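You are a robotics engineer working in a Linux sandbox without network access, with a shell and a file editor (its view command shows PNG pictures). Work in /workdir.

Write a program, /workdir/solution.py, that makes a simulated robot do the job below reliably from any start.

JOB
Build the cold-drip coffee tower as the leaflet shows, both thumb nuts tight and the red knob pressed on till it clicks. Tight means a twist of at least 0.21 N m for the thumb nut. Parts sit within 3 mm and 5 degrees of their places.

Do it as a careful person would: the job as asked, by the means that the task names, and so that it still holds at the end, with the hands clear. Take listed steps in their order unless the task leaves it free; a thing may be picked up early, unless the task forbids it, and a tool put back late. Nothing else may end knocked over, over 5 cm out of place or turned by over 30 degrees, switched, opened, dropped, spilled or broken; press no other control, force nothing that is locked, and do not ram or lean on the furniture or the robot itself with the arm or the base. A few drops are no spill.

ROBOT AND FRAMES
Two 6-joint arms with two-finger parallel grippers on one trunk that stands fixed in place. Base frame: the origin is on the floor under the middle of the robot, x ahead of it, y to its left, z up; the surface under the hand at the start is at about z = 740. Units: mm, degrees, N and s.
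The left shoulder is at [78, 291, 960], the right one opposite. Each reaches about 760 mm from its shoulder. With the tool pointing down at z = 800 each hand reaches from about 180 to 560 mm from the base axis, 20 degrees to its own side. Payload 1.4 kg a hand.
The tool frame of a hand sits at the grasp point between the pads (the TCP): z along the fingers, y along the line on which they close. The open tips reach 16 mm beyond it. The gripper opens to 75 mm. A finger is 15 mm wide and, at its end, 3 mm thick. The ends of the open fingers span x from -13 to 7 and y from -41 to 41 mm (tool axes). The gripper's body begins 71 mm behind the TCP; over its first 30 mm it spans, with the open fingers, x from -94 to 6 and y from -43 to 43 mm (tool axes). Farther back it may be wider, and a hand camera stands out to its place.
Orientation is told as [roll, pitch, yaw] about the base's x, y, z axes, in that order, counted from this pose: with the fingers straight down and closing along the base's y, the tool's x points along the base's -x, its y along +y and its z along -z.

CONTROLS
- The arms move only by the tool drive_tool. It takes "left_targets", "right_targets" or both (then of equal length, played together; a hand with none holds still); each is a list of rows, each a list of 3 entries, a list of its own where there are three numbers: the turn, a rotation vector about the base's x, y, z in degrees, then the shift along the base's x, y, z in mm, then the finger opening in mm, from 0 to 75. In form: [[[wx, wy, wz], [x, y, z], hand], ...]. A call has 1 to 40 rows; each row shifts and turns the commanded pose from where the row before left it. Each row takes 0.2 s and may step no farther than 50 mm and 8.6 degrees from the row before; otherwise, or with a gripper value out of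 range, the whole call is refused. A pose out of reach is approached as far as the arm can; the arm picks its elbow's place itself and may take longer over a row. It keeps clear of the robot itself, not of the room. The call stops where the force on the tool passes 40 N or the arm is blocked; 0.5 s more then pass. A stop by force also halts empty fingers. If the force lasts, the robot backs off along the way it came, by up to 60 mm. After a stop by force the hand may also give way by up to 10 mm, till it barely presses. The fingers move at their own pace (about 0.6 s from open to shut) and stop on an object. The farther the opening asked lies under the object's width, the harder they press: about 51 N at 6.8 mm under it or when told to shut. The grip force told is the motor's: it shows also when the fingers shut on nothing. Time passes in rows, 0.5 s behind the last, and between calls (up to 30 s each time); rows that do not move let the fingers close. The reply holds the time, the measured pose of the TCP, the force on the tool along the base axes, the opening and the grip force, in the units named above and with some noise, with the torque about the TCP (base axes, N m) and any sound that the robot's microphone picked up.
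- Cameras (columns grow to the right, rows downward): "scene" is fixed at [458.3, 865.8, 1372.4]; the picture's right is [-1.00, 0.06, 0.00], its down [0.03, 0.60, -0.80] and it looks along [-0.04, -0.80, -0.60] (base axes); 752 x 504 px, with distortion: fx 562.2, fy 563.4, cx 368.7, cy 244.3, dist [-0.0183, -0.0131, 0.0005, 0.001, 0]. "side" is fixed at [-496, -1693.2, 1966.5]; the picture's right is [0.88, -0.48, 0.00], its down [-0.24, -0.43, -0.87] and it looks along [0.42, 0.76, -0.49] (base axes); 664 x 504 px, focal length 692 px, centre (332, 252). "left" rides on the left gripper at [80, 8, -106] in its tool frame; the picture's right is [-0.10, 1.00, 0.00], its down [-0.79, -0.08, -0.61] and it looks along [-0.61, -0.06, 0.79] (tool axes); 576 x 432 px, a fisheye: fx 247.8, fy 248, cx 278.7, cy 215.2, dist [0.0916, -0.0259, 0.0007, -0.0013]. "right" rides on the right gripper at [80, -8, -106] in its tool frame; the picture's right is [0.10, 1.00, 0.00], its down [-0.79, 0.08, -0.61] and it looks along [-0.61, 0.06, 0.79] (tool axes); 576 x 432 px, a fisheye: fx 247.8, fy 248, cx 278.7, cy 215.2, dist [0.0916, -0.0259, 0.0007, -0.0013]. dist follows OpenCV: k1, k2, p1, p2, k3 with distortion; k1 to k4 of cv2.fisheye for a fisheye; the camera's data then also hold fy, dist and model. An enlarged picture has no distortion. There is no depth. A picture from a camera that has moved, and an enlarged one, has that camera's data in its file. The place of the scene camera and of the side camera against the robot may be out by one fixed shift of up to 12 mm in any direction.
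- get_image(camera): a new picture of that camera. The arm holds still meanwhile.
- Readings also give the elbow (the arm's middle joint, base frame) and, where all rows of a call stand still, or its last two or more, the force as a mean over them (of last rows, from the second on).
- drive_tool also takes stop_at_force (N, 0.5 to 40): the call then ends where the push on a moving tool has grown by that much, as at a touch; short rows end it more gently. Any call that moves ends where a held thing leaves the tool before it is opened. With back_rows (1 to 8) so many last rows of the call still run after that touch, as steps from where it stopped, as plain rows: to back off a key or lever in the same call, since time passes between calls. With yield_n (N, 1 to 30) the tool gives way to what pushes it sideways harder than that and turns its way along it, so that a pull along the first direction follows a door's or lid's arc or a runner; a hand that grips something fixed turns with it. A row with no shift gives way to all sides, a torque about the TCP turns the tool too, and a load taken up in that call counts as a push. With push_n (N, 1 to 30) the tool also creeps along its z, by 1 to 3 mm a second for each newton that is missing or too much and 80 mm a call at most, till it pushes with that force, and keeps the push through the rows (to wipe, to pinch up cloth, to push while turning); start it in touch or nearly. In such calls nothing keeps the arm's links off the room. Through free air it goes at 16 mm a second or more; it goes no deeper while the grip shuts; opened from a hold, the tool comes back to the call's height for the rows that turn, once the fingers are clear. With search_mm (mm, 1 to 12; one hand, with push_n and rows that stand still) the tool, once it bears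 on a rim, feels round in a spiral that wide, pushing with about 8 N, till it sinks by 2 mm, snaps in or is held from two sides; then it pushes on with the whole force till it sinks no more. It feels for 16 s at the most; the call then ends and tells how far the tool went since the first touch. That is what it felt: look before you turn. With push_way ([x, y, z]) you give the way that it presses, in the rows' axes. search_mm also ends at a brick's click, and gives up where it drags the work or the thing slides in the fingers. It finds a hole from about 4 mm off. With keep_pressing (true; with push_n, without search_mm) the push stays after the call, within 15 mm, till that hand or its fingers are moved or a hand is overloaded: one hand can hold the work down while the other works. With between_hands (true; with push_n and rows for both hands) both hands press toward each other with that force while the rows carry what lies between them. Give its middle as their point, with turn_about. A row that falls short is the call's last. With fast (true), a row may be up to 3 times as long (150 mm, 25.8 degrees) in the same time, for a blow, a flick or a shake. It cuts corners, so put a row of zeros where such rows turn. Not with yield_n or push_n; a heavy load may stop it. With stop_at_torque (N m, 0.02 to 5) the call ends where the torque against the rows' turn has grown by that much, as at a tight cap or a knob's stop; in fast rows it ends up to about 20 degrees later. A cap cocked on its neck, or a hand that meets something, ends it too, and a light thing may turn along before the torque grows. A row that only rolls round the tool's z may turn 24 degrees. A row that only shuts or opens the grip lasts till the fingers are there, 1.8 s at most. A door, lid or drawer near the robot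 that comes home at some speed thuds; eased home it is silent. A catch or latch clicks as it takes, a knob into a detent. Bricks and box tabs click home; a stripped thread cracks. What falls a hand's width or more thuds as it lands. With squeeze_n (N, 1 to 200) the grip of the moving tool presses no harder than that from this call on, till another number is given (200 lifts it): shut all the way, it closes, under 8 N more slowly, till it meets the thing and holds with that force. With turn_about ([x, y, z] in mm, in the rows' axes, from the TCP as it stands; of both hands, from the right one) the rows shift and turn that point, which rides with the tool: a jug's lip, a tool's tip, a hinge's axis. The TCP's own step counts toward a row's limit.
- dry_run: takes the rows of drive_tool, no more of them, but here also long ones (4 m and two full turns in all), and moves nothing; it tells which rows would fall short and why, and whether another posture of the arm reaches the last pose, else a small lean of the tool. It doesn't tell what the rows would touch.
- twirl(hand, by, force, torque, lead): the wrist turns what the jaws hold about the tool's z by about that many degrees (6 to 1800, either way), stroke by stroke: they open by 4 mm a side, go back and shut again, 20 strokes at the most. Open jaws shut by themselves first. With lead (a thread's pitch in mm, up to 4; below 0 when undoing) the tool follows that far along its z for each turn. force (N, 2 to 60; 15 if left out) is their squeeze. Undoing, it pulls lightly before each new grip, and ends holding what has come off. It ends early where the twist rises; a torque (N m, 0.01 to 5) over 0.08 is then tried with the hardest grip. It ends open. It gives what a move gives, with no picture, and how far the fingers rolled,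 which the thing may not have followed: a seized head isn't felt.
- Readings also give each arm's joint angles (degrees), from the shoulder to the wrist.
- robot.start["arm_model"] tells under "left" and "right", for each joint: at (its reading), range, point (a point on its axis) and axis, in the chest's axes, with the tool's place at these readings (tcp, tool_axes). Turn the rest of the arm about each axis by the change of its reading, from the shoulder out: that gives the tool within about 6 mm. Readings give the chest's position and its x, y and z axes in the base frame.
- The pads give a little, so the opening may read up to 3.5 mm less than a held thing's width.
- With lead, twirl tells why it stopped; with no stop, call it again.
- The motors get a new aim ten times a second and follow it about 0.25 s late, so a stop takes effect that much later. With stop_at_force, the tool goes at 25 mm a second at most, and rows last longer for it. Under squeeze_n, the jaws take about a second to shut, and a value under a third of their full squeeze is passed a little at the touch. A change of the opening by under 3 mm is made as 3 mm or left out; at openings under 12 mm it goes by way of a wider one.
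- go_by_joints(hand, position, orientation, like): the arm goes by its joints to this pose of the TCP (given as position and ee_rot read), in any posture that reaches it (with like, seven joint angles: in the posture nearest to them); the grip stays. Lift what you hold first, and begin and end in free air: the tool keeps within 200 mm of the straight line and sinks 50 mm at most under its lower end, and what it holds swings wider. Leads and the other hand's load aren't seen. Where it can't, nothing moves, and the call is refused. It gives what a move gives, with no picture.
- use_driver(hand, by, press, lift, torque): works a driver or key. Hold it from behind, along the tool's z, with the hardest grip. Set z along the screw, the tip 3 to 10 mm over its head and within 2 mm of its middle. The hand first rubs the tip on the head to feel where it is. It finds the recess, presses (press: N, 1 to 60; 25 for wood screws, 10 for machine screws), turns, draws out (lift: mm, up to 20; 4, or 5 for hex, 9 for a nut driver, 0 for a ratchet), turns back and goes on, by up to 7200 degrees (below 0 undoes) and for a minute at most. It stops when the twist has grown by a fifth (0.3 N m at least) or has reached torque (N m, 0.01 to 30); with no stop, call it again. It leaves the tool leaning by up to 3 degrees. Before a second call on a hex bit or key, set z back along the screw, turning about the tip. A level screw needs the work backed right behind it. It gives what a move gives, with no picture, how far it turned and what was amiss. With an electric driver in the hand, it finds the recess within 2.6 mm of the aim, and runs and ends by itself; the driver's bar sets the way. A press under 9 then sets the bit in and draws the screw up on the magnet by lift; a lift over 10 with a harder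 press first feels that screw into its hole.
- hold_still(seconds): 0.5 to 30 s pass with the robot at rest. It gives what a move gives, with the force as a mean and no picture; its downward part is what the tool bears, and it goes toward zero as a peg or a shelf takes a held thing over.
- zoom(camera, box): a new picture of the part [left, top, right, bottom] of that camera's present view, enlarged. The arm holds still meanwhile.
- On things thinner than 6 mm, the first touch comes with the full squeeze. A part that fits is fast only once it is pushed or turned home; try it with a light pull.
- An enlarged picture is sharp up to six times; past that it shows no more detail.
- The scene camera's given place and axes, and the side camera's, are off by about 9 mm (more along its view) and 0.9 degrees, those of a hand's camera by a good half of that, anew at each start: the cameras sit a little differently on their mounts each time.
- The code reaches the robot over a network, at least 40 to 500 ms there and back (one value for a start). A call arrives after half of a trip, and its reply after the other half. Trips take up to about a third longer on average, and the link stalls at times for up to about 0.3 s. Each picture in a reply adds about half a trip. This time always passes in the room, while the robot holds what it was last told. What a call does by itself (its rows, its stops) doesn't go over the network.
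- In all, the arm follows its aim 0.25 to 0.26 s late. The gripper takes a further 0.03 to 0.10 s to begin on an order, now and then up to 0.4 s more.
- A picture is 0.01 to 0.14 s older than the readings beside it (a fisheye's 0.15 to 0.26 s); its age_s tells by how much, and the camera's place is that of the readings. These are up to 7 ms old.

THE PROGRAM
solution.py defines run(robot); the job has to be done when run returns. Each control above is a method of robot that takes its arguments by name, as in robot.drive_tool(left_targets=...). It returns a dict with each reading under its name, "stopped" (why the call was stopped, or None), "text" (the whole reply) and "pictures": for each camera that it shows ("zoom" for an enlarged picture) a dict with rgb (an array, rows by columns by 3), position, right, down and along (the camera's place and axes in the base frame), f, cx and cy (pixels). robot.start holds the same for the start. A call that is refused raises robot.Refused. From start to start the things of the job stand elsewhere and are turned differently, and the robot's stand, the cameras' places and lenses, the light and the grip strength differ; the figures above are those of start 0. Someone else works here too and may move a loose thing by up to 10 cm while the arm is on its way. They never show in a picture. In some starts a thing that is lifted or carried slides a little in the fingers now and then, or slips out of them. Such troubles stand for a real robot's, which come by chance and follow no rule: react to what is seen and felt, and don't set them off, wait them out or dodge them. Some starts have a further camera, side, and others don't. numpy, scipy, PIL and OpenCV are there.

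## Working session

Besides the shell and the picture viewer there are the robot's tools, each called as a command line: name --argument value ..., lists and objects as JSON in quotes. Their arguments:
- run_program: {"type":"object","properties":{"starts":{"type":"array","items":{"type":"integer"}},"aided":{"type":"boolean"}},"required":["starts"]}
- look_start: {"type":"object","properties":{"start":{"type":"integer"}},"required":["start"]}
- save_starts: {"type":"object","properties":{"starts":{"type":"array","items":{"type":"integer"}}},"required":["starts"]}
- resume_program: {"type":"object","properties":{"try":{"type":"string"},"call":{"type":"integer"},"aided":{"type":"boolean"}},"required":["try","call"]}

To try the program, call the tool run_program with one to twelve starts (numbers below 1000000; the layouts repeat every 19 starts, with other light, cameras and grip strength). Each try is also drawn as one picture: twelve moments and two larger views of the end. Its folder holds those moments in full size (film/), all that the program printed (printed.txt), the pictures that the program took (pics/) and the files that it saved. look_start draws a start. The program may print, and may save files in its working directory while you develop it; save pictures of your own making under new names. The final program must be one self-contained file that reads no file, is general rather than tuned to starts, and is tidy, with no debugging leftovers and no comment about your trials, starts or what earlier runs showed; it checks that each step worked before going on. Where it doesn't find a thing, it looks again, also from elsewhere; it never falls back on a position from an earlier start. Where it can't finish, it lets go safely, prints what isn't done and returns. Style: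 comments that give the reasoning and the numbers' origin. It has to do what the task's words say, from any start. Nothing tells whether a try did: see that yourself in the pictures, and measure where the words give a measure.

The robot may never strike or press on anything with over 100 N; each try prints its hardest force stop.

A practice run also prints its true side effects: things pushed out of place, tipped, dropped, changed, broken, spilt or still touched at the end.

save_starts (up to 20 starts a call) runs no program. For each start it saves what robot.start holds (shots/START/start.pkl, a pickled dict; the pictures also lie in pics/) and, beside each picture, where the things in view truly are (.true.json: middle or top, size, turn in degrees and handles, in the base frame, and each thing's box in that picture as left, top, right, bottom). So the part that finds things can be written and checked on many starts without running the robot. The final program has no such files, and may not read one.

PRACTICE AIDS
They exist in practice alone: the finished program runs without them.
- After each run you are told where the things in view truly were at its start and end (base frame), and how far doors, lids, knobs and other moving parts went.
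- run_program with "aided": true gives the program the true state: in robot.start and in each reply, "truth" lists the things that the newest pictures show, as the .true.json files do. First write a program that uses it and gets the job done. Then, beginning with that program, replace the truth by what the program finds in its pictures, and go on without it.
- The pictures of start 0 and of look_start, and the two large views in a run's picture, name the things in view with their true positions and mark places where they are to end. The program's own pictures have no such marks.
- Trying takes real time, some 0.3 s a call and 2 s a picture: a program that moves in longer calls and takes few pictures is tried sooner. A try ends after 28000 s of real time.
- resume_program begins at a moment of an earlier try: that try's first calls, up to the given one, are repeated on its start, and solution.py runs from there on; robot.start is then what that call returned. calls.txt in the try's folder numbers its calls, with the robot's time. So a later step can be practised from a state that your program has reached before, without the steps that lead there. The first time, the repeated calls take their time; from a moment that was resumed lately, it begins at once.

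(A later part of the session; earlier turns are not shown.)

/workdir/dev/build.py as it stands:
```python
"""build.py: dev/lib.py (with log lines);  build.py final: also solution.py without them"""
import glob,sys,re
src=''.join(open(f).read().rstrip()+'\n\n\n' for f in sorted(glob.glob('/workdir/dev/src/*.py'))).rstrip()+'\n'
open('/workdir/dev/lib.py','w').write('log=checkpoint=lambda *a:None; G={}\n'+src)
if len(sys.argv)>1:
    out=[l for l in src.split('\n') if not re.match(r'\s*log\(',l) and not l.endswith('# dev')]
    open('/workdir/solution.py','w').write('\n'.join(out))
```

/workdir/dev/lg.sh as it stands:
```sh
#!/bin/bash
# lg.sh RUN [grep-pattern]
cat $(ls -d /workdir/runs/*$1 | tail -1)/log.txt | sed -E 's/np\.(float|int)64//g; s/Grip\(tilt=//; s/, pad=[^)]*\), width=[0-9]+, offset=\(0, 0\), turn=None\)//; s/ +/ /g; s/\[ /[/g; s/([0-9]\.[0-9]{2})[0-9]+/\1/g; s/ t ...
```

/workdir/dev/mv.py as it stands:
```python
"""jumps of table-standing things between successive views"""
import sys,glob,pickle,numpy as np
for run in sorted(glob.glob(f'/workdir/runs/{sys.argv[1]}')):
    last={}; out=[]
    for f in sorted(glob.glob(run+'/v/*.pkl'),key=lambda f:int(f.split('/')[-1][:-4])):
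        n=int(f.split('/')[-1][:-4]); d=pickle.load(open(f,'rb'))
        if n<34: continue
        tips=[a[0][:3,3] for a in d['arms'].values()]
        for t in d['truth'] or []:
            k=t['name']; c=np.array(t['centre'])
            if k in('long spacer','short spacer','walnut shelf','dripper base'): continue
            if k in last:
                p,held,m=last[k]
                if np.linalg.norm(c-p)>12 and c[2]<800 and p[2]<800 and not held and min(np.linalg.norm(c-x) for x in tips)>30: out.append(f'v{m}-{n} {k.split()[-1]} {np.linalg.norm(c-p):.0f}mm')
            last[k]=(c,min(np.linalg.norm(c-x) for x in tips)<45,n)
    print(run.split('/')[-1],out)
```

```bash
cd /workdir; for s in 31 3 4 5 13 16 17 27 14 15; do echo "== $s"; W=170 dev/lg.sh 037_start$s 'TROUBLE|found|pick up|Stopped' | cut -c1-150 | head -24; done; python3 dev/mv.py '037_start*'
```

```text
== 31
[277 r558] TROUBLE fitting the shelf sticks on its way down
[750 r1394] TROUBLE fitting the nut does not go in
[1136 r2585] TROUBLE reservoir the reservoir slipped out of the fingers truth [([317.0, -263.0, 780.0], -163.0, 2)] base [([317.0, 5.0, 852.0], -104.0
[1143 r2606] found reservoir [310.09 -261.34 779.1 ] 0 truth [([316.0, -262.0, 779.0], -163.0, 0)] base [([317.0, 5.0, 852.0], -104.0, 0)]
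== 3
[420 r750] TROUBLE fitting the shelf does not go in
[421 r752] TROUBLE shelf 1 the shelf does not go in truth [([429.0, 205.0, 746.0], -89.0, 0), ([284.0, -2.0, 986.0], -88.0, 1)] base [([292.0, -1.0, 8
[583 r982] TROUBLE fitting the shelf does not go in
[584 r984] TROUBLE shelf 1 the shelf does not go in truth [([429.0, 205.0, 746.0], -89.0, 0), ([286.0, -5.0, 986.0], -89.0, 0)] base [([292.0, -1.0, 8
[735 r1208] TROUBLE fitting the shelf does not go in
[736 r1210] TROUBLE shelf 1 the shelf does not go in truth [([429.0, 205.0, 746.0], -89.0, 0), ([287.0, -7.0, 985.0], -89.0, 3)] base [([292.0, -1.0, 
[878 r1408] TROUBLE fitting the shelf does not go in
[879 r1410] TROUBLE shelf 1 the shelf does not go in truth [([429.0, 205.0, 746.0], -89.0, 0), ([288.0, -7.0, 989.0], -89.0, 2)] base [([292.0, -1.0, 
[1044 r1640] TROUBLE fitting the shelf does not go in
[1045 r1643] TROUBLE shelf 1 the shelf does not go in truth [([429.0, 205.0, 746.0], -89.0, 0), ([288.0, -8.0, 986.0], -89.0, 1)] base [([292.0, -1.0,
== 4
[502 r1006] TROUBLE fitting the shelf sticks on its way down
[515 r1027] TROUBLE fitting the shelf sticks on its way down
[542 r1065] TROUBLE fitting the shelf sticks on its way down
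[543 r1067] TROUBLE shelf 2 the shelf sticks on its way down truth [([292.0, -1.0, 864.0], -94.0, 0), ([291.0, 0.0, 991.0], -94.0, 1)] base [([292.0, 
[578 r1117] TROUBLE fitting the shelf sticks on its way down
== 5
[119 r266] TROUBLE fitting the long does not sit in its place
[542 r1124] TROUBLE collar the collar slipped out of the fingers truth [([456.0, -1.0, 748.0], -66.0, 0)] base [([286.0, -6.0, 852.0], 98.0, 0)]
[549 r1146] found collar [456.36 -4.75 748.51] 0 truth [([456.0, -1.0, 748.0], -66.0, 0)] base [([286.0, -6.0, 852.0], 98.0, 0)]
[612 r1272] TROUBLE nut 1 the nut slipped out of the fingers truth [([586.0, 175.0, 747.0], 147.0, 0)] base [([286.0, -6.0, 852.0], 98.0, 0)]
[619 r1292] found nut 1 [327.32 111.91 747.04] 0 truth [([586.0, 175.0, 747.0], 147.0, 0)] base [([286.0, -6.0, 852.0], 98.0, 0)]
== 13
[175 r423] TROUBLE long 1 the long slipped out of the fingers truth [([300.0, 64.0, 808.0], -174.0, 0), ([503.0, 377.0, 800.0], -95.0, 0)] base [([294
[182 r440] found long 1 [519.55 381.37 799.98] 0 truth [([300.0, 64.0, 808.0], -174.0, 0), ([503.0, 377.0, 800.0], -95.0, 0)] base [([294.0, 2.0, 852.
[242 r557] TROUBLE fitting the long does not sit in its place
[505 r1095] TROUBLE short 1 the short slipped out of the fingers truth [([481.0, 63.0, 749.0], -99.0, 90), ([291.0, 62.0, 905.0], -130.0, 0)] base [([
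[511 r1106] found short 1 [491.64 62.74 748.4 ] 91 truth [([481.0, 63.0, 748.0], -98.0, 90), ([291.0, 62.0, 905.0], -130.0, 0)] base [([289.0, 0.0, 85
[511 r1107] pick up short 1 left 20, tip=(2.61), pad=(1.5, 0, 12), width=18, offset=(0, 0), turn=0) -8.38
[538 r1160] TROUBLE short 1 the short slipped out of the fingers truth [([518.0, 18.0, 748.0], 12.0, 90), ([291.0, 62.0, 905.0], -130.0, 0)] base [([2
[545 r1177] found short 1 [528.77 18.71 749.31] 90 truth [([518.0, 18.0, 748.0], 12.0, 90), ([291.0, 62.0, 905.0], -130.0, 0)] base [([289.0, 0.0, 852
[545 r1177] pick up short 1 left 32, tip=(2.17), pad=(1.5, 0, 12), width=18, offset=(0, 0), turn=0) -78.36
[682 r1430] TROUBLE shelf 2 the shelf slipped out of the fingers truth [([442.0, -6.0, 746.0], -61.0, 0), ([289.0, -1.0, 864.0], 88.0, 0)] base [([289
[689 r1448] found shelf 2 [453.43 -6.16 745.98] 0 truth [([442.0, -6.0, 746.0], -61.0, 0), ([289.0, -1.0, 864.0], 88.0, 0)] base [([289.0, 0.0, 852.0]
[700 r1471] TROUBLE shelf 2 the shelf slipped out of the fingers truth [([476.0, 33.0, 746.0], -72.0, 0), ([289.0, -1.0, 864.0], 88.0, 0)] base [([289
[706 r1485] found shelf 2 [487. 34.94 745.93] 0 truth [([476.0, 33.0, 746.0], -72.0, 0), ([289.0, -1.0, 864.0], 88.0, 0)] base [([289.0, 0.0, 852.0], 
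[968 r2287] TROUBLE fitting the nut does not come tight
== 16
== 17
[191 r511] TROUBLE long 1 the long slipped out of the fingers truth [([418.0, -59.0, 749.0], -161.0, 91), ([287.0, 64.0, 808.0], -49.0, 0)] base [([28
[198 r529] found long 1 [421.53 -55.73 748.25] 90 truth [([417.0, -55.0, 748.0], -161.0, 90), ([287.0, 64.0, 808.0], -49.0, 0)] base [([284.0, 2.0, 85
[198 r530] pick up long 1 left 20, tip=(2.33), pad=(1.5, 0, 12), width=18, offset=(0, 0), turn=0) -70.18
[291 r698] TROUBLE fitting the long sticks on its way down
[533 r1089] TROUBLE mesh the mesh slipped out of the fingers truth [([416.0, -12.0, 754.0], 38.0, 0)] base [([284.0, 2.0, 852.0], -92.0, 0)]
[539 r1102] found mesh [418.91 -8.73 753.79] 0 truth [([416.0, -12.0, 754.0], 38.0, 0)] base [([284.0, 2.0, 852.0], -92.0, 0)]
[788 r1566] TROUBLE nut 1 the nut slipped out of the fingers truth [([418.0, -281.0, 747.0], 82.0, 0)] base [([284.0, 2.0, 852.0], -92.0, 0)]
[794 r1582] found nut 1 [348.01 217.57 747.01] 0 truth [([418.0, -281.0, 747.0], 82.0, 0)] base [([284.0, 2.0, 852.0], -92.0, 0)]
== 27
[79 r359] TROUBLE long 2 the base is not at its site truth [([553.0, 189.0, 800.0], -75.0, 0), ([566.0, 141.0, 800.0], -75.0, 0)] base [([301.0, -11.0
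[98 r383] TROUBLE long 2 the base is not at its site truth [([553.0, 189.0, 800.0], -75.0, 0), ([566.0, 141.0, 800.0], -75.0, 0)] base [([295.0, -11.0
[247 r663] TROUBLE carafe the carafe slipped out of the fingers truth [([524.0, -389.0, 782.0], -64.0, 58)] base [([290.0, -7.0, 852.0], -86.0, 0)]
[401 r1140] TROUBLE carafe the carafe is not to be found truth [([524.0, -389.0, 782.0], -64.0, 58)] base [([290.0, -7.0, 852.0], -86.0, 0)]
[556 r1565] TROUBLE carafe the carafe is not to be found truth [([524.0, -389.0, 782.0], -64.0, 58)] base [([290.0, -7.0, 852.0], -86.0, 0)]
[728 r2075] TROUBLE carafe the carafe is not to be found truth [([524.0, -389.0, 782.0], -64.0, 58)] base [([290.0, -7.0, 852.0], -86.0, 0)]
[891 r2524] TROUBLE carafe the carafe is not to be found truth [([524.0, -389.0, 782.0], -64.0, 58)] base [([290.0, -7.0, 852.0], -86.0, 0)]
[1056 r2939] TROUBLE carafe the carafe is not to be found truth [([524.0, -389.0, 782.0], -64.0, 58)] base [([290.0, -7.0, 852.0], -86.0, 0)]
[1219 r3367] TROUBLE carafe the carafe is not to be found truth [([524.0, -389.0, 782.0], -64.0, 58)] base [([290.0, -7.0, 852.0], -86.0, 0)]
[1402 r3837] TROUBLE carafe the carafe is not to be found truth [([524.0, -389.0, 782.0], -64.0, 58)] base [([290.0, -7.0, 852.0], -86.0, 0)]
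[1544 r4186] TROUBLE carafe the carafe is not to be found truth [([524.0, -389.0, 782.0], -64.0, 58)] base [([290.0, -7.0, 852.0], -86.0, 0)]
[1728 r4648] TROUBLE carafe the carafe is not to be found truth [([524.0, -389.0, 782.0], -64.0, 58)] base [([290.0, -7.0, 852.0], -86.0, 0)]
== 14
[80 r353] TROUBLE long 2 the base is not at its site truth [([570.0, 347.0, 800.0], -107.0, 0), ([555.0, 299.0, 800.0], -107.0, 0)] base [([292.0, 2.0
[97 r377] TROUBLE long 2 the base is not at its site truth [([570.0, 347.0, 800.0], -107.0, 0), ([555.0, 299.0, 800.0], -107.0, 0)] base [([280.0, 0.0
[113 r402] TROUBLE long 2 the base is not at its site truth [([570.0, 347.0, 800.0], -107.0, 0), ([555.0, 299.0, 800.0], -107.0, 0)] base [([271.0, -1
[128 r428] TROUBLE long 2 the base is not at its site truth [([570.0, 347.0, 800.0], -107.0, 0), ([555.0, 299.0, 800.0], -107.0, 0)] base [([265.0, 0.
[145 r457] TROUBLE long 2 the base is not at its site truth [([570.0, 347.0, 800.0], -107.0, 0), ([555.0, 299.0, 800.0], -107.0, 0)] base [([261.0, 0.
[162 r483] TROUBLE long 2 the base is not where it was truth [([570.0, 347.0, 800.0], -107.0, 0), ([555.0, 299.0, 800.0], -107.0, 0)] base [([259.0, 0
[170 r515] found base [281.05 -73.14 851.48] 0 truth [([281.0, -77.0, 852.0], -70.0, 0)] base [([281.0, -77.0, 852.0], -70.0, 0)]
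[246 r668] TROUBLE fitting the long does not sit in its place
[300 r792] TROUBLE carafe the carafe is not where it was truth [([325.0, -172.0, 777.0], 19.0, 0)] base [([285.0, -6.0, 852.0], -89.0, 0)]
[306 r813] found carafe [327.81 -168.69 776.92] 0 truth [([325.0, -172.0, 777.0], 19.0, 0)] base [([285.0, -6.0, 852.0], -89.0, 0)]
[511 r1160] TROUBLE fitting the shelf does not go in
[512 r1162] TROUBLE shelf 1 the shelf does not go in truth [([279.0, -11.0, 987.0], -88.0, 2), ([286.0, 290.0, 746.0], 95.0, 0)] base [([285.0, -7.0, 
[667 r1415] TROUBLE fitting the shelf does not go in
[668 r1417] TROUBLE shelf 1 the shelf does not go in truth [([280.0, -11.0, 986.0], -89.0, 2), ([286.0, 290.0, 746.0], 95.0, 0)] base [([285.0, -7.0, 
[828 r1673] TROUBLE fitting the shelf does not go in
[829 r1675] TROUBLE shelf 1 the shelf does not go in truth [([280.0, -12.0, 987.0], -89.0, 2), ([286.0, 290.0, 746.0], 95.0, 0)] base [([285.0, -7.0, 
[983 r1915] TROUBLE fitting the shelf does not go in
[984 r1917] TROUBLE shelf 1 the shelf does not go in truth [([280.0, -12.0, 992.0], -89.0, 2), ([286.0, 290.0, 746.0], 95.0, 0)] base [([285.0, -7.0, 
[1153 r2186] TROUBLE fitting the shelf does not go in
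[1154 r2188] TROUBLE shelf 1 the shelf does not go in truth [([281.0, -13.0, 990.0], -89.0, 3), ([286.0, 290.0, 746.0], 95.0, 0)] base [([285.0, -7.0,
[1302 r2428] TROUBLE fitting the shelf does not go in
[1303 r2430] TROUBLE shelf 1 the shelf does not go in truth [([279.0, -12.0, 990.0], -89.0, 1), ([286.0, 290.0, 746.0], 95.0, 0)] base [([285.0, -7.0,
[1458 r2666] TROUBLE fitting the shelf does not go in
[1459 r2668] TROUBLE shelf 1 the shelf does not go in truth [([280.0, -13.0, 989.0], -89.0, 0), ([286.0, 290.0, 746.0], 95.0, 0)] base [([285.0, -7.0,
== 15
[116 r416] TROUBLE long 2 the base is not at its site truth [([492.0, 425.0, 800.0], -90.0, 0), ([492.0, 375.0, 800.0], -90.0, 0)] base [([281.0, -4.0
[131 r436] TROUBLE long 2 the base is not at its site truth [([492.0, 425.0, 800.0], -90.0, 0), ([492.0, 375.0, 800.0], -90.0, 0)] base [([276.0, 0.0,
[148 r462] TROUBLE long 2 the base is not at its site truth [([492.0, 425.0, 800.0], -90.0, 0), ([492.0, 375.0, 800.0], -90.0, 0)] base [([273.0, 2.0,
[166 r487] TROUBLE long 2 the base is not at its site truth [([492.0, 425.0, 800.0], -90.0, 0), ([492.0, 375.0, 800.0], -90.0, 0)] base [([273.0, -1.0
[184 r509] TROUBLE long 2 the base is not at its site truth [([492.0, 425.0, 800.0], -90.0, 0), ([492.0, 375.0, 800.0], -90.0, 0)] base [([274.0, -1.0
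[200 r530] TROUBLE long 2 the base is not at its site truth [([492.0, 425.0, 800.0], -90.0, 0), ([492.0, 375.0, 800.0], -90.0, 0)] base [([267.0, 1.0,
[218 r553] TROUBLE long 2 the base is not at its site truth [([492.0, 425.0, 800.0], -90.0, 0), ([492.0, 375.0, 800.0], -90.0, 0)] base [([261.0, 1.0,
[233 r574] TROUBLE long 2 the base is not at its site truth [([492.0, 425.0, 800.0], -90.0, 0), ([492.0, 375.0, 800.0], -90.0, 0)] base [([257.0, 1.0,
[251 r604] TROUBLE long 2 the base is not at its site truth [([492.0, 425.0, 800.0], -90.0, 0), ([492.0, 375.0, 800.0], -90.0, 0)] base [([254.0, 0.0,
[267 r631] TROUBLE long 2 the base is not at its site truth [([492.0, 425.0, 800.0], -90.0, 0), ([492.0, 375.0, 800.0], -90.0, 0)] base [([265.0, -2.0
037_start13 []
037_start14 ['v111-112 carafe 85mm']
037_start15 []
037_start16 []
037_start17 []
037_start27 []
037_start3 []
037_start31 []
037_start4 []
037_start5 []
```

```bash
cd /workdir; python3 dev/build.py final; wc solution.py; cp solution.py /tmp/sol_final_ctx10.py; python3 -m pyflakes solution.py 2>&1 | head; cp dev/sol_run.py solution.py; cat dev/hooks.py; cat dev/sol_run.py
```

```text
  2683  16398 130730 solution.py
python3.13: No module named pyflakes
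"""dev-only instrumentation"""
import lib, pickle, os, time, json, builtins
from lib import *
np.set_printoptions(precision=2,suppress=True,linewidth=200)
G=dict(n=0,calls=0,t=0,truth=None,views=[],save=True,t0=time.time(),raw=False)
class Wrap:
    def __init__(s,robot): s._r=robot; s.start=robot.start; s.Refused=robot.Refused; G['truth']=robot.start.get('truth')
    def __getattr__(s,k):
        f=getattr(s._r,k)
        def g(**kw):
            r=f(**kw); G['calls']+=1; G['t']=r.get('t',G['t']); G['last']=r
            if r.get('truth'): G['truth']=r['truth']
            if r.get('stopped'): log('STOPPED',k,r['stopped'])
            for key in r:
                if 'sound' in key or 'hear' in key:
                    if r[key]: log('SOUND',key,r[key])
            if 'short' in r.get('text','') and k=='drive_tool': log('SHORT',r['text'][-300:])
            return r
        return g
def log(*a):
    with open("log.txt","a") as f: builtins.print(f"[{G['calls']} t{G['t']:.0f} r{time.time()-G['t0']:.0f}]",*a,file=f)
lib.log=log; lib.G=G
_vi=View.__init__
def vi(s,camera,picture,reads):
    _vi(s,camera,picture,reads); flush(); s.picture=picture; G['n']+=1; s.n=G['n']; s.marks=[]; s.notes=[]; G['view']=s; s.call=G['calls']
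View.__init__=vi
def flush():
    v=G.pop('view',None)
    if v is None or not G['save']: return
    os.makedirs('v',exist_ok=True)
    im=(255*(v.picture['rgb']/255.)**.7).astype(np.uint8)
    for px,col in v.marks:
        for u,c in zip(px,col):
            if np.abs(u).max()<3000: cv2.circle(im,(int(u[0]*8),int(u[1]*8)),6,c,-1,cv2.LINE_AA,3)
    if v.camera.parent: im=im[::-1,::-1].copy()
    for i,t in enumerate([f'{v.n} c{v.call} {v.camera.parent.side}']+v.notes): cv2.putText(im,t,(4,16+16*i),0,.5,(255,255,0),1,cv2.LINE_AA)
    cv2.imwrite(f'v/{v.n:03d}.jpg',im[:,:,::-1],[1,88])
    if G['raw'] and hasattr(v,'snap'): pickle.dump(dict(picture=v.picture,**v.snap),open(f'v/{v.n:03d}.pkl','wb'))
def snap(v,cell):
    v.snap=dict(camera=v.camera.parent.side,pose=v.camera.pose(),mount=v.camera.relative(),rest=v.camera.rest,truth=G['truth'],
            bodies={n:b.pose() for n,b in cell.bodies.items() if not b.lost},arms={a.side:(a.pose(),a.read,a.width) for a in cell.arms},tag=G.get('tag'))
_fit=View.fit
def fit(s,T,cov,points,ways,*a,**k):
    f=_fit(s,T,cov,points,ways,*a,**k)
    tw=np.linalg.solve(f[0]+np.linalg.inv(cov+1e-6*np.eye(6)),f[1])
    px,n,sl=s.draw(nudged(T,tw),points,ways); off,sure=s.nearest_edges(px,n,1.)
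    s.marks.append((px,[(0,255,0) if w>.5 else (255,0,255) for w in sure])); G['tw']=tw; G['np']=len(points); G['rms']=np.sqrt((sure*off**2).sum()/(sure.sum()+1e-6)); G['fit']=f
    return f
View.fit=fit
_m=Cell.measure
def measure(s,view,body,*a,**k):
    G['cell']=s; G['fit']=None
    r=_m(s,view,body,*a,**k)
    f=G['fit']
    if view and G['raw']: snap(view,s)
    if f is not None:
        t=f"{getattr(body,'name','fingers')} {'ok' if r else 'BAD'} q{f[2]:.2f} s{f[3]:.1f} n{G['np']} d{G['tw'][:3].round(1)} {G['tw'][3:].round(1)}"
        view.notes.append(t)
        if G.get('verbose',1): log('  v',view.n,view.camera.parent.side[0].upper(),t)
    return r
Cell.measure=measure
NAMES={'dripper base':'base','long spacer':'long','short spacer':'short','walnut shelf':'shelf','coffee carafe':'carafe','filter cup':'cup','mesh filter':'mesh','shower disc':'disc','seat collar':'collar','water reservoir':'reservoir','valve rod':'valve','reservoir lid':'lid','thumb nut':'nut','red knob':'knob'}
def truth_bodies(truth):
    out={}
    for t in truth:
        k=NAMES.get(t['name'])
        if k is None: continue
        n=k if k not in('long','short','shelf','nut') else f"{k} {1+sum(x.split()[0]==k for x in out)}"
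        out[n]=t
    return out
def put_truth(cell,only=None,sig=1.0):
    for n,t in truth_bodies(G['truth']).items():
        if only and n not in only: continue
        b=cell.bodies[n]; c=t['centre']; z=TABLE+(10 if b.kind in('long','short','valve') else 0)
        b.put(None,upright(c[0],c[1],t['yaw'],z),[sig,sig,.2,.1,.1,sig])
def truth_errors(cell,truth):
    """per body: distance to nearest truth of its kind after a best rigid alignment"""
    P=[];Q=[];N=[]
    for b in cell.things():
        c=[t for t in truth if NAMES.get(t['name'])==b.kind]
        if c:
            p=b.middle(); t=min(c,key=lambda t:np.linalg.norm(p-t['centre'])); P.append(p[:2]);Q.append(t['centre'][:2]);N.append(b.name)
    P,Q=np.array(P),np.array(Q,float); k=np.linalg.norm(P-Q,axis=1)<35
    a,b=P[k]-P[k].mean(0),Q[k]-Q[k].mean(0); th=np.degrees(np.arctan2((a[:,0]*b[:,1]-a[:,1]*b[:,0]).sum(),(a*b).sum()))
    E=np.linalg.norm((P-P[k].mean(0))@rot((0,0,th))[:2,:2].T+Q[k].mean(0)-Q,axis=1)
    return f'shift{(Q[k]-P[k]).mean(0).round(1)} turn{th:.1f} '+' '.join(f'{n}:{e:.1f}' for n,e in zip(N,E))
def tinfo(kind):
    return [(t['centre'],t['yaw'],t['tilt']) for t in (G['truth'] or []) if NAMES.get(t['name'])==kind]
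def checkpoint(cell,tag,extra=None):
    if tag in('seek','examine'):
        if not G['save']: return
        extra=(*extra,G['truth'])
    flush(); os.makedirs('cp',exist_ok=True); r=cell.robot; cell.robot=None
    try: pickle.dump((cell,tag,extra,G['calls'],G['n']),open(f"cp/{G['calls']:04d}.{tag if tag in('seek','examine') else 'pkl'}",'wb'))
    finally: cell.robot=r
    if tag not in('seek','examine'): log('CP',tag)
lib.checkpoint=checkpoint
def resume(robot,path):
    cell,tag,extra,G['calls'],G['n']=pickle.load(open(path,'rb')); cell.robot=robot; G['cell']=cell
    for b in cell.bodies.values(): b.shape=SHAPES[b.kind]
    return cell,tag,extra
def dev_steps(cell,names,tries=1):
    import traceback
    for name in names:
        for i in range(tries):
            checkpoint(cell,name)
            try:
                if name=='base':
                    if not at_site(cell): move_base(cell)
                else: mount(cell,name)
                log('DONE',name,cell.bodies[name].middle(),'truth',tinfo(name.split()[0]),'base',tinfo('base')); break
            except Trouble as e:
                log('TROUBLE',name,e)
                if i==tries-1 or any(a.held for a in cell.arms): checkpoint(cell,'trouble'); return

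def dev_run(robot,raw=False,cpfile=None,steps=None):
    """the real run(), with truth in the log"""
    robot=Wrap(robot); G['verbose']=0; G['raw']=raw
    _log=log
    def lg(*a):
        if a and a[0] in('DONE','SLIP','TROUBLE','found'):
            k=str(a[1]).split()[0]; a=a+('truth',tinfo(k),'base',tinfo('base'))
            G['verbose']=1
        _log(*a)
        if a and a[0]=='DONE' and G.get('truth') and G.get('cell'):
            c=G['cell']; off=[]
            for b in c.things():
                t=[x for x in G['truth'] if NAMES.get(x['name'])==b.kind]
                if t and b.kind!='nut':
                    d=min(np.linalg.norm(b.middle()-x['centre']) for x in t)
                    if d>25: off.append((b.name,round(d)))
            tl=[(x['name'],x['tilt']) for x in G['truth'] if x['tilt']>3]
            if off or tl: _log('STALE',off,tl)
    lib.log=lg
    try:
        if cpfile:
            cell,tag,_=resume(robot,cpfile); G['verbose']=1; names=list(STEPS)
            for n in (steps or names[names.index(tag):]): carry_out(cell,n); lg('DONE',n)
        else: lib.run(robot)
    finally:
        flush(); import resource; u=resource.getrusage(0); _log('USAGE cpu',round(u.ru_utime+u.ru_stime),'MB',u.ru_maxrss//1024)

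_survey=lib.survey
def survey(cell):
    """dev: at most three surveys at once, for the memory's sake"""
    import fcntl,gc,ctypes,select
    while True:
        for i in range(3):
            f=open(f'/tmp/survey{i}.lock','w')
            try: fcntl.flock(f,fcntl.LOCK_EX|fcntl.LOCK_NB); break
            except OSError: f.close(); f=None
        if f: break
        select.select([],[],[],2)
    try: _survey(cell)
    finally:
        flush(); gc.collect(); ctypes.CDLL('libc.so.6').malloc_trim(0); f.close()
lib.survey=survey
import sys; sys.path.insert(0,'/workdir/dev')
from hooks import *
def run(robot):
    dev_run(robot,raw=True)
```

```bash
cd /workdir; W=200 dev/lg.sh 037_start15 | sed -n 1,200p | grep -v '  v ' | cut -c1-190 | tail -60
```

```text
[184 r509] CP long 2
[187 r513] v 77 L base ok q0.93 s0.6 n578 d[-0.3 -0.7 0.4] [-0.1 0.1 0.2]
[188 r514] v 78 R base ok q0.86 s0.6 n463 d[0.2 -0.3 -0.6] [0.1 0.1 -0.1]
[191 r517] v 79 L base ok q0.84 s1.3 n173 d[0.3 -0.3 1. ] [-0.1 0.1 0.2]
[192 r519] v 80 R base ok q0.84 s0.9 n155 d[-0.2 0.2 0.2] [-0. 0. -0.]
[195 r522] rods [7.8, 7.8]
[196 r525] moved [array([297.72, 62.49]), array([294.23, -58.25])] [8.5, 8.1]
[199 r529] v 81 L base ok q0.90 s4.6 n565 d[0.7 20.2 -0.2] [0.1 -0.1 -0.5]
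[200 r530] v 82 R base ok q0.85 s1.0 n383 d[-0.5 -1. -0.2] [-0. 0.1 -0.4]
[200 r530] TROUBLE long 2 the base is not at its site truth [([492.0, 425.0, 800.0], -90.0, 0), ([492.0, 375.0, 800.0], -90.0, 0)] base [([267.0, 1.0, 852.0], -92.0, 0)]
[200 r530] CP long 2
[203 r534] v 83 L base ok q0.94 s0.6 n560 d[0.5 -0.2 -0.2] [0. 0. 0.5]
[204 r535] v 84 R base ok q0.86 s0.8 n463 d[1.8 1.9 -0.1] [0. 0. -0.]
[207 r538] v 85 L base ok q0.85 s0.8 n171 d[-0.3 -0.2 0.8] [-0.1 0.1 0.1]
[208 r539] v 86 R base ok q0.87 s1.5 n154 d[-0.7 1.4 -0.9] [0.1 0.1 0.1]
[213 r544] rods [7.8, 7.8]
[214 r548] moved [array([300.55, 63.99]), array([293.14, -57.41])] [8.9, 8.1]
[217 r551] v 87 L base BAD q0.68 s6.2 n575 d[-1.3 23.5 -1.2] [-0.1 -0.4 2.4]
[217 r551] v 87 L base ok q0.61 s2.5 n575 d[0.3 26. -0.1] [-0. -0. 3.6]
[217 r551] v 87 L base ok q0.92 s0.8 n489 d[-0.2 -2.1 0. ] [-0.1 -0.1 -1.7]
[218 r553] v 88 R base ok q0.85 s1.3 n372 d[-0.9 -0.8 0.4] [-0.1 0. -0.6]
[218 r553] TROUBLE long 2 the base is not at its site truth [([492.0, 425.0, 800.0], -90.0, 0), ([492.0, 375.0, 800.0], -90.0, 0)] base [([261.0, 1.0, 852.0], -92.0, 0)]
[218 r553] CP long 2
[221 r557] v 89 L base ok q0.93 s0.7 n575 d[-1.1 1.9 0. ] [-0. 0. 0.3]
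[222 r558] v 90 R base ok q0.87 s1.3 n443 d[3.3 0.6 0.2] [0.1 -0.1 0.5]
[225 r561] v 91 L base ok q0.84 s1.3 n173 d[-0.3 1.5 -0. ] [0. 0. 0.1]
[226 r562] v 92 R base ok q0.86 s0.7 n153 d[-0.3 -0.4 0.3] [-0.1 0. -0.1]
[228 r566] rods [7.8, 7.8]
[229 r568] moved [array([298.28, 65.08]), array([291.44, -55.12])] [9.2, 8.1]
[232 r572] v 93 L base BAD q0.69 s6.4 n583 d[-5.6 25.5 -2.3] [0.8 0. 3.3]
[232 r572] v 93 L base ok q0.69 s4.4 n583 d[-5.6 25.5 -2.3] [0.8 0. 3.3]
[232 r573] v 93 L base ok q0.89 s2.8 n493 d[1.2 0.5 0.7] [0.4 0.3 -0.5]
[233 r574] v 94 R base BAD q0.75 s5.4 n393 d[2.6 8. -2.3] [1.2 -0.3 0.2]
[233 r574] v 94 R base ok q0.73 s4.9 n393 d[2.9 7.6 -2.5] [1.1 -0.2 0.3]
[233 r574] v 94 R base ok q0.80 s1.0 n364 d[-0.2 0.5 0.2] [0.2 -0.2 -0. ]
[233 r574] TROUBLE long 2 the base is not at its site truth [([492.0, 425.0, 800.0], -90.0, 0), ([492.0, 375.0, 800.0], -90.0, 0)] base [([257.0, 1.0, 853.0], -91.0, 2)]
[233 r574] CP long 2
[236 r579] v 95 L base ok q0.76 s3.6 n570 d[-1.1 4.3 1. ] [-0.4 -0. 0.4]
[237 r581] v 96 R base BAD q0.84 s6.4 n438 d[0.5 1.3 1.4] [-0.8 0.2 0.9]
[237 r581] v 96 R base BAD q0.84 s6.0 n438 d[0.5 1.3 1.4] [-0.8 0.2 0.9]
[240 r586] v 97 L base ok q0.74 s2.2 n173 d[-0.4 1.7 -0.5] [0. -0.1 -0.2]
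[241 r587] v 98 R base ok q0.74 s3.3 n157 d[1.2 2.4 0.3] [-0.2 0.1 -0. ]
[246 r594] rods [7.8, 7.8]
[247 r598] moved [array([296.19, 63.52]), array([292.08, -56.44])] [8.9, 8.5]
[250 r602] v 99 L base BAD q0.62 s6.2 n566 d[-2.8 24.9 -2.8] [0.1 -0.4 3.8]
[250 r602] v 99 L base ok q0.59 s3.4 n566 d[-0.2 27. -0.3] [-0.3 -0.2 5.3]
[250 r603] v 99 L base ok q0.93 s0.8 n451 d[0.1 -1.9 -0. ] [-0.1 -0.1 -1.6]
[251 r604] v 100 R base ok q0.87 s2.0 n385 d[-2.5 -1.3 0.1] [-0.3 0.2 -0. ]
[251 r604] TROUBLE long 2 the base is not at its site truth [([492.0, 425.0, 800.0], -90.0, 0), ([492.0, 375.0, 800.0], -90.0, 0)] base [([254.0, 0.0, 852.0], -88.0, 0)]
[251 r604] CP long 2
[254 r609] v 101 L base ok q0.91 s1.3 n539 d[-0.2 2.9 0.5] [-0.1 0.1 0. ]
[255 r610] v 102 R base ok q0.89 s1.2 n462 d[2.1 -0.7 0.1] [-0.1 0. 1.1]
[258 r613] v 103 L base ok q0.79 s1.1 n262 d[-0.6 0.4 0.7] [0. 0.1 -0.2]
[259 r614] v 104 R base ok q0.85 s0.8 n155 d[0.2 -0.6 0.6] [-0.1 -0. -0. ]
[262 r619] rods [7.8, 7.8]
[263 r624] moved [array([296.13, 62.95]), array([294.84, -58.72])] [8.9, 8.1]
[266 r628] v 105 L base ok q0.84 s4.3 n565 d[-2.7 17.2 -1.2] [-0. -0.2 0.8]
[267 r631] v 106 R base ok q0.85 s1.6 n397 d[1.3 2.3 -0.3] [0. 0. 0.]
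[267 r631] TROUBLE long 2 the base is not at its site truth [([492.0, 425.0, 800.0], -90.0, 0), ([492.0, 375.0, 800.0], -90.0, 0)] base [([265.0, -2.0, 852.0], -90.0, 0)]
[269 r639] USAGE cpu 46 MB 614
```

```bash
cd /workdir; cat dev/src/70_plan.py
```

```text
# ---------------------------------------------------------------------------
# Choosing arm and grip
# ---------------------------------------------------------------------------

class Grip(collections.namedtuple("Grip", "tilt tip pad width offset turn", defaults=((0, 0), None))):
    """A way to hold a standing part between level jaws.

    The fingertips are tip mm over its foot and the pad point (tool axes) is on its axis, or
    offset from it along and across the heading. A turn ties the heading to the part's own.
    """

    def tool(self, part, heading):
        R = attitude(heading, self.tilt)
        place = part[:3, 3] + rot((0, 0, heading)) @ (*self.offset, 0) - R @ self.pad
        place[2] = part[2, 3] + self.tip - min(R[2] @ (6, 0, 16), R[2] @ (-5, 0, 16))
        return pose(place, R)

    def lifted(self, T, height):
        """The tool pose T, so much higher. A hand that leans back rises along its fingers, away from the robot."""
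        return shifted(T, height * T[:3, 2] / T[2, 2]) if self.tilt < 0 else raised(T, height)

    def headings(self, part):
        if self.turn is None:
            return np.arange(-135, 136, 15)
        return wrapped(yaw_of(part) + self.turn + np.array([0, 180]))


def grips(tilts, *rest):
    return [Grip(tilt, *rest) for tilt in tilts]


# Grips in order of preference. Tilting the hand lengthens its reach, and the camera under it sets
# the limit. A long spacer needs 65 degrees for the hand to pass beside the rod; at 25 the hand just
# fits between the rods over a shelf; a nut is turned about the upright hand's axis.
TIPS, PADS = (1.5, 0, 12), (-3, 0, 3)       # pad points for flat parts and for tall ones
GRIPS = {
    "long": grips((68, 74), 73, PADS, 18),
    "short": grips((45, 35, 55, 25, 68), 45, PADS, 18),
    "carafe": grips((25, 15), 60, PADS, 56),
    "cup": grips((45, 55, 35), 44, PADS, 56),
    "reservoir": grips((45, 55, 35, 25), 52, PADS, 56),
    "mesh": grips((24, 32), 19, TIPS, 13),
    "disc": grips((35, 42), 8.5, TIPS, 56),
    "collar": grips((30, 40, 15), 8.5, TIPS, 56),
    "lid": grips((32, 42), 8.5, TIPS, 56),
    "valve": grips((45, 55, 35), 77, (-1, 0, 7), 8),
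    "knob": grips((25, 35, 42), 3, TIPS, 24),
    "nut": grips((0,), 4.5, (0, 0, 12), 28),
    "shelf": grips((25,), 2.5, TIPS, 56, (0, 0), 0),
}
# Further grips that only serve to bring a part within reach: flat ones for far parts, and ones that
# lean back for parts close to the robot. A shelf can also be held between its middle hole and one end.
ANY_TILT = (20, 5, 42, 48, -10, -22)
FETCH = {
    "long": grips((50, 35, 20), 73, PADS, 18),
    "carafe": grips((40, 55, 65, 0, -15), 55, PADS, 56),
    "cup": grips((20, 5, 65, -15), 44, PADS, 56),
    "reservoir": grips((10, 65, -15), 52, PADS, 56),
    "mesh": grips((45, 10, 55, -10, -22), 19, TIPS, 13),
    "disc": grips(ANY_TILT, 8.5, TIPS, 56),
    "collar": grips(ANY_TILT, 8.5, TIPS, 56),
    "lid": grips(ANY_TILT, 8.5, TIPS, 56),
    "knob": grips(ANY_TILT, 3, TIPS, 24),
    "nut": grips(ANY_TILT, 4.5, TIPS, 28),
    "shelf": grips(ANY_TILT, 2.5, TIPS, 56, (0, 0), 0) + grips((42,), 2.5, TIPS, 56, (-40, 0), 0)
    + [Grip(tilt, 2.5, TIPS, 62, (0, side * 49), 90) for tilt in ANY_TILT for side in (1, -1)],
}


def usual_grips(body):
    return GRIPS[body.kind] + FETCH.get(body.kind, [])


def fallen_grips(body):
    """Grips across the waist of a part that lies or stands on its head, with the fingertips 7 mm past its middle."""
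    waist, lean = body.shape.waist, lean_of(body.pose())
    middle = carry(body.shape.resting(lean), (0, 0, waist.middle))[2]
    return grips((*ANY_TILT, 32), max(middle - 7, 1), TIPS, 2 * waist.radius, (0, 0), None if lean > 160 else 0)


Plan = collections.namedtuple("Plan", "score arm grip take give")       # take and give are headings
STANDOFF = 65       # mm along its fingers from which one hand closes in on the other


def gaping(grip):
    """The opening with which to come down over a part: 9 mm a side, where the gripper has as much."""
    return min(OPEN, grip.width + 18)


def stance(room, grip, part, rise, opening, headings=None):
    """The best heading from which to hold a part at this pose and on its way up by rise, with its score.

    Gaps count up to 14 mm. The lowest pose is rated 4 mm up, as the fingertips are meant to come that
    close to what the part stands on. The highest needs 7 mm, as the hand gets there before it has looked.
    Postures near a joint's limit or with a bent wrist count less.
    """
    arm, options = room.arm, []
    heights = np.linspace(4, rise, int(rise / 35) + 2)
    for heading in headings or grip.headings(part):
        poses = [grip.lifted(grip.tool(part, heading), height) for height in heights]
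        angles = np.array([arm.solve(T) for T in (poses[0], poses[-1])])
        leeway = min(map(arm.leeway, angles))
        if leeway > 2:
            ease = -30 / leeway - np.abs(angles[:, 4]).max() / 25 - np.abs(angles[:, 5]).max() / 90
            options.append((ease, heading, poses))
    best = (-np.inf, None)
    for ease, heading, poses in sorted(options, key=lambda option: -option[0]):
        if ease + 14 < best[0]:
            break
        gaps = []
        for T in poses:
            gaps.append(min(room.clearance(T, opening), 14))
            if gaps[-1] < (7 if T is poses[-1] else 0.5):
                break
        else:
            best = max(best, (ease + (np.mean(gaps) + min(gaps)) / 2, heading))
    return best


def lift_of(body, grip):
    """How far over its grip the hand waits, and lifts the part: the fingertips clear its top by 25 mm."""
    top = 2 * (body.middle() - body.footing()[:3, 3])[2] if body.fallen() else body.shape.height
    return max(top - grip.tip, 10) + 25


class Planner:
    """Rates the ways to take one part from pose to pose, with the other arm thought out of the way."""

    def __init__(self, cell, body):
        self.cell, self.body, self.known = cell, body, {}
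        self.rooms = [Room(arm, [body], alone=True) for arm in cell.arms]

    def stance(self, room, grip, part, rise):
        key = (room.arm.side, grip, part.tobytes(), rise)
            opening = grip.width + 6 if rise else gaping(grip)
            self.known[key] = stance(room, grip, part, rise or lift_of(self.body, grip), opening)

    def best(self, start, goal, rise=None):
        """The best plan, or None. A rise is given for a place on the tower, and limits the grips."""
        plans, choice = [], GRIPS[self.body.kind] if rise else usual_grips(self.body)
        for room, (rank, grip) in itertools.product(self.rooms, enumerate(choice)):
            taking, take = self.stance(room, grip, start, None)
            if take is not None:
                giving, give = self.stance(room, grip, goal, rise)
                if give is not None:
                    crossing = max(0, -room.arm.sign * start[1, 3], -room.arm.sign * goal[1, 3]) / 100
                    plans.append(Plan(taking + giving - 0.3 * rank - crossing, room.arm, grip, take, give))
        return max(plans, key=lambda plan: plan.score, default=None)


def second_holds(grip, in_hand, body):
    """How the other hand can take a part that is held so: as score, grip and its tool pose in the part's axes."""
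    holds, own = [], hand_balls(grip.width, 6)
    for (rank, other), spin in itertools.product(enumerate(usual_grips(body)), range(0, 360, 15)):
        hold = other.tool(np.eye(4), spin)
        T, gaps = in_hand @ hold, [8]
        # The other hand comes in open, and this one leaves open, each along its own fingers.
        for coming, leaving in ((0, 0), (12, 0), (30, 0), (0, 1), (0, 12), (0, 30)):
            between_hands = inverse(T @ pose((0, 0, -coming))) @ pose((0, 0, -leaving))
            balls = carry_balls(between_hands, hand_balls(grip.width + 8, 6) if leaving else own)
            gaps.append(hand_gap(other.width if leaving else gaping(other), balls))
            if gaps[-1] < 2:
                break
        else:
            holds.append((min(gaps) - 0.2 * rank, other, hold))
    return sorted(holds, key=lambda each: -each[0])[:25]


def meeting(giver):
    """A low place over free ground for both hands to meet: the giver's tool pose, the taker's grip and its hold."""
    cell, body, taker = giver.cell, giver.held, giver.cell.other(giver)
    holds, options = second_holds(giver.grip, body.relative(), body), []
    for _ in range(500):
        x, y, z, heading, tilt, roll = cell.chance.uniform((380, -150, 850, -110, 10, -110), (540, 150, 1020, 0, 110, 110))
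        T = pose((x, y, z), attitude(giver.sign * heading, tilt) @ rot((0, 0, roll)))
        leeway = giver.leeway(giver.solve(T))
        if leeway > 10 and tower_gap(cell.site, T[:2, 3]) > 40:
            for score, grip, hold in holds:
                least = min(leeway, taker.leeway(taker.chain.angles(T @ body.relative() @ hold)[0]))
                if least > 12:
                    options.append((score - 60 / least - z / 60, T, grip, hold))
    for _, T, grip, hold in sorted(options, key=lambda option: -option[0])[:300]:
        taking = T @ body.relative() @ hold
        rooms = [Room(arm, [body], alone=True) for arm in (giver, taker)]
        rooms[0].balls = np.vstack([rooms[0].balls, taker.chain.balls(taker.chain.angles(taking)[0])])
        if all(room.rate([at, at @ pose((0, 0, -STANDOFF))]) > 15 for room, at in zip(rooms, (T, taking))):
            return T, grip, hold
    raise Trouble(f"the hands find no way to pass the {body.kind}")


def tower_gap(site, points):
    """How far points of the table lie outside the ground that the tower and the low hands round it need."""
    return slab_distance((190, 150), site, points + (20, 0))


def free_spots(cell, body, near, avoid):
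    """Poses on the top with room for the body and the fingers round it, roomy ones by the point near first.

    None is on the tower's ground, or within 20 mm of the base at a pose in avoid.
    """
    grid = np.stack(np.meshgrid(np.arange(240, 581, 20.0), np.arange(-460, 461, 20.0)), axis=-1).reshape(-1, 2)
    others = [other for other in cell.things() if other is not body and other.parent is None and other.kind != "leaflet"]
    spots = []
    for yaw in (90, 60, 120, 30, 150, 0) if body.shape.slab else (0,):
        points = grid[:, None] + carry(upright(0, 0, yaw), body.shape.balls[:, :3])[:, :2]
        room = np.min([other.distance(points).min(axis=1) for other in others], axis=0)
        free = (room > 14) & (tower_gap(cell.site, points) > 10).all(axis=1) & cell.on_top(points, 20).all(axis=1)
        for T in avoid:
            free &= (slab_distance(SHAPES["base"].slab, T, points) > 20).all(axis=1)
        cost = np.linalg.norm((grid - near) / (1, 1.5), axis=1) - 3 * np.minimum(room, 45)
        spots += [(cost[i], upright(*grid[i], yaw)) for i in np.flatnonzero(free)]
    return [T for _, T in sorted(spots, key=lambda spot: spot[0])]


def fetch_plan(planner, avoid, finish):
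    """A plan and a goal to bring the body to a free spot; finish, if given, has to find a plan from there."""
    start, rated = planner.body.pose(), []
    near = (420, 0 if finish else np.clip(start[1, 3], -200, 200))
    for order, goal in enumerate(free_spots(planner.cell, planner.body, near, avoid)[:300]):
        onward = finish(goal) if finish else Plan(0, *[None] * 4)
        plan = onward and planner.best(start, goal)
        if plan:
            rated.append((plan.score + onward.score - 0.1 * order, plan, goal))
            if len(rated) == 8:
                break
    return max(rated, key=lambda each: each[0], default=(0, None, None))[1:]


def base_way(cell):
    """Poses that take the base to its site, turning it early or late so as to meet the fewest parts.

    Returns them, and the parts that have to give way first.
    """
    start, options = cell.bodies["base"].pose(), []
    turn = wrapped(yaw_of(cell.site) - yaw_of(start), 180)
    share = np.linspace(0, 1, int(max(gap(start, cell.site)[0] / 8, abs(turn) / 3)) + 2)
    for first, last in ((0, 1), (0.4, 1), (0, 0.6), (0.8, 1)):
        way = [upright(*(start + s * (cell.site - start))[:2, 3],
                       yaw_of(start) + turn * np.clip((s - first) / (last - first), 0, 1)) for s in share]
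        cost, parts = 0, []
        for body in cell.things():
            if body.parent is None and body.kind != "base":
                points = carry(body.pose(), np.linspace((0, -210, 0), (0, 210, 0)) if body.kind == "leaflet"
                               else body.shape.balls[:, :3])[:, :2]
                gaps = [slab_distance(SHAPES["base"].slab, T, points).min() for T in way]
                shortfall = min(14, gaps[0] - 1) - min(gaps)
                if body.kind in ("leaflet", "rack"):
                    cost += max(shortfall, 0)
                elif shortfall > 0 or tower_gap(cell.site, points).min() <= 0:
                    cost, parts = cost + 1, parts + [body]
        options.append((cost, way, parts))
    return min(options, key=lambda option: option[0])[1:]


def rod_holds(cell, way):
    """Per arm, the tool poses that hold one of the base's rods all along its way, or None.

    The base is too heavy for one hand and would swivel in it. The rods are held above its centre
    of gravity, and they turn between the pads, so each hand may keep to its own best heading.
    """
    base, options = cell.bodies["base"], []
    checks = [*range(0, len(way) - 1, 4), len(way) - 1]
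    for arm in cell.arms:
        x = ROD * arm.sign * np.sign(way[-1][1, 0])
        rods, room = [T @ pose((x, 0, 0)) for T in way], Room(arm, [base], alone=True)
        others, rated = room.balls, []
        for tilt, first, last in itertools.product((60, 45, 75), (0, -25, 25), (0, -20, 20)):
            poses = [Grip(tilt, 180, PADS, 8).tool(rod, arm.bearing(rod[:3, 3]) + bend)
                     for rod, bend in zip(rods, np.linspace(first, last, len(rods)))]
            gaps = [25]
            for i in checks:
                balls = base.balls(way[i])
                room.balls = np.vstack([others, balls[np.abs(base.shape.balls[:, 0] - x) > 1]])
                gaps.append(room.rate([poses[i]], 30))
                if gaps[-1] < 5:
                    break
            else:
                rated.append((min(gaps) - (abs(first) + abs(last) + abs(tilt - 60)) / 10, poses))
        options.append(sorted(rated, key=lambda each: -each[0]))
    left, right = cell.arms
    for (_, lefts), (_, rights) in sorted(itertools.product(*options), key=lambda pair: -pair[0][0] - pair[1][0]):
        if all(ball_gap(left.balls(lefts[i], 30), right.balls(rights[i], 30)) > 5 for i in checks):
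            return {left: lefts, right: rights}
    return None
```

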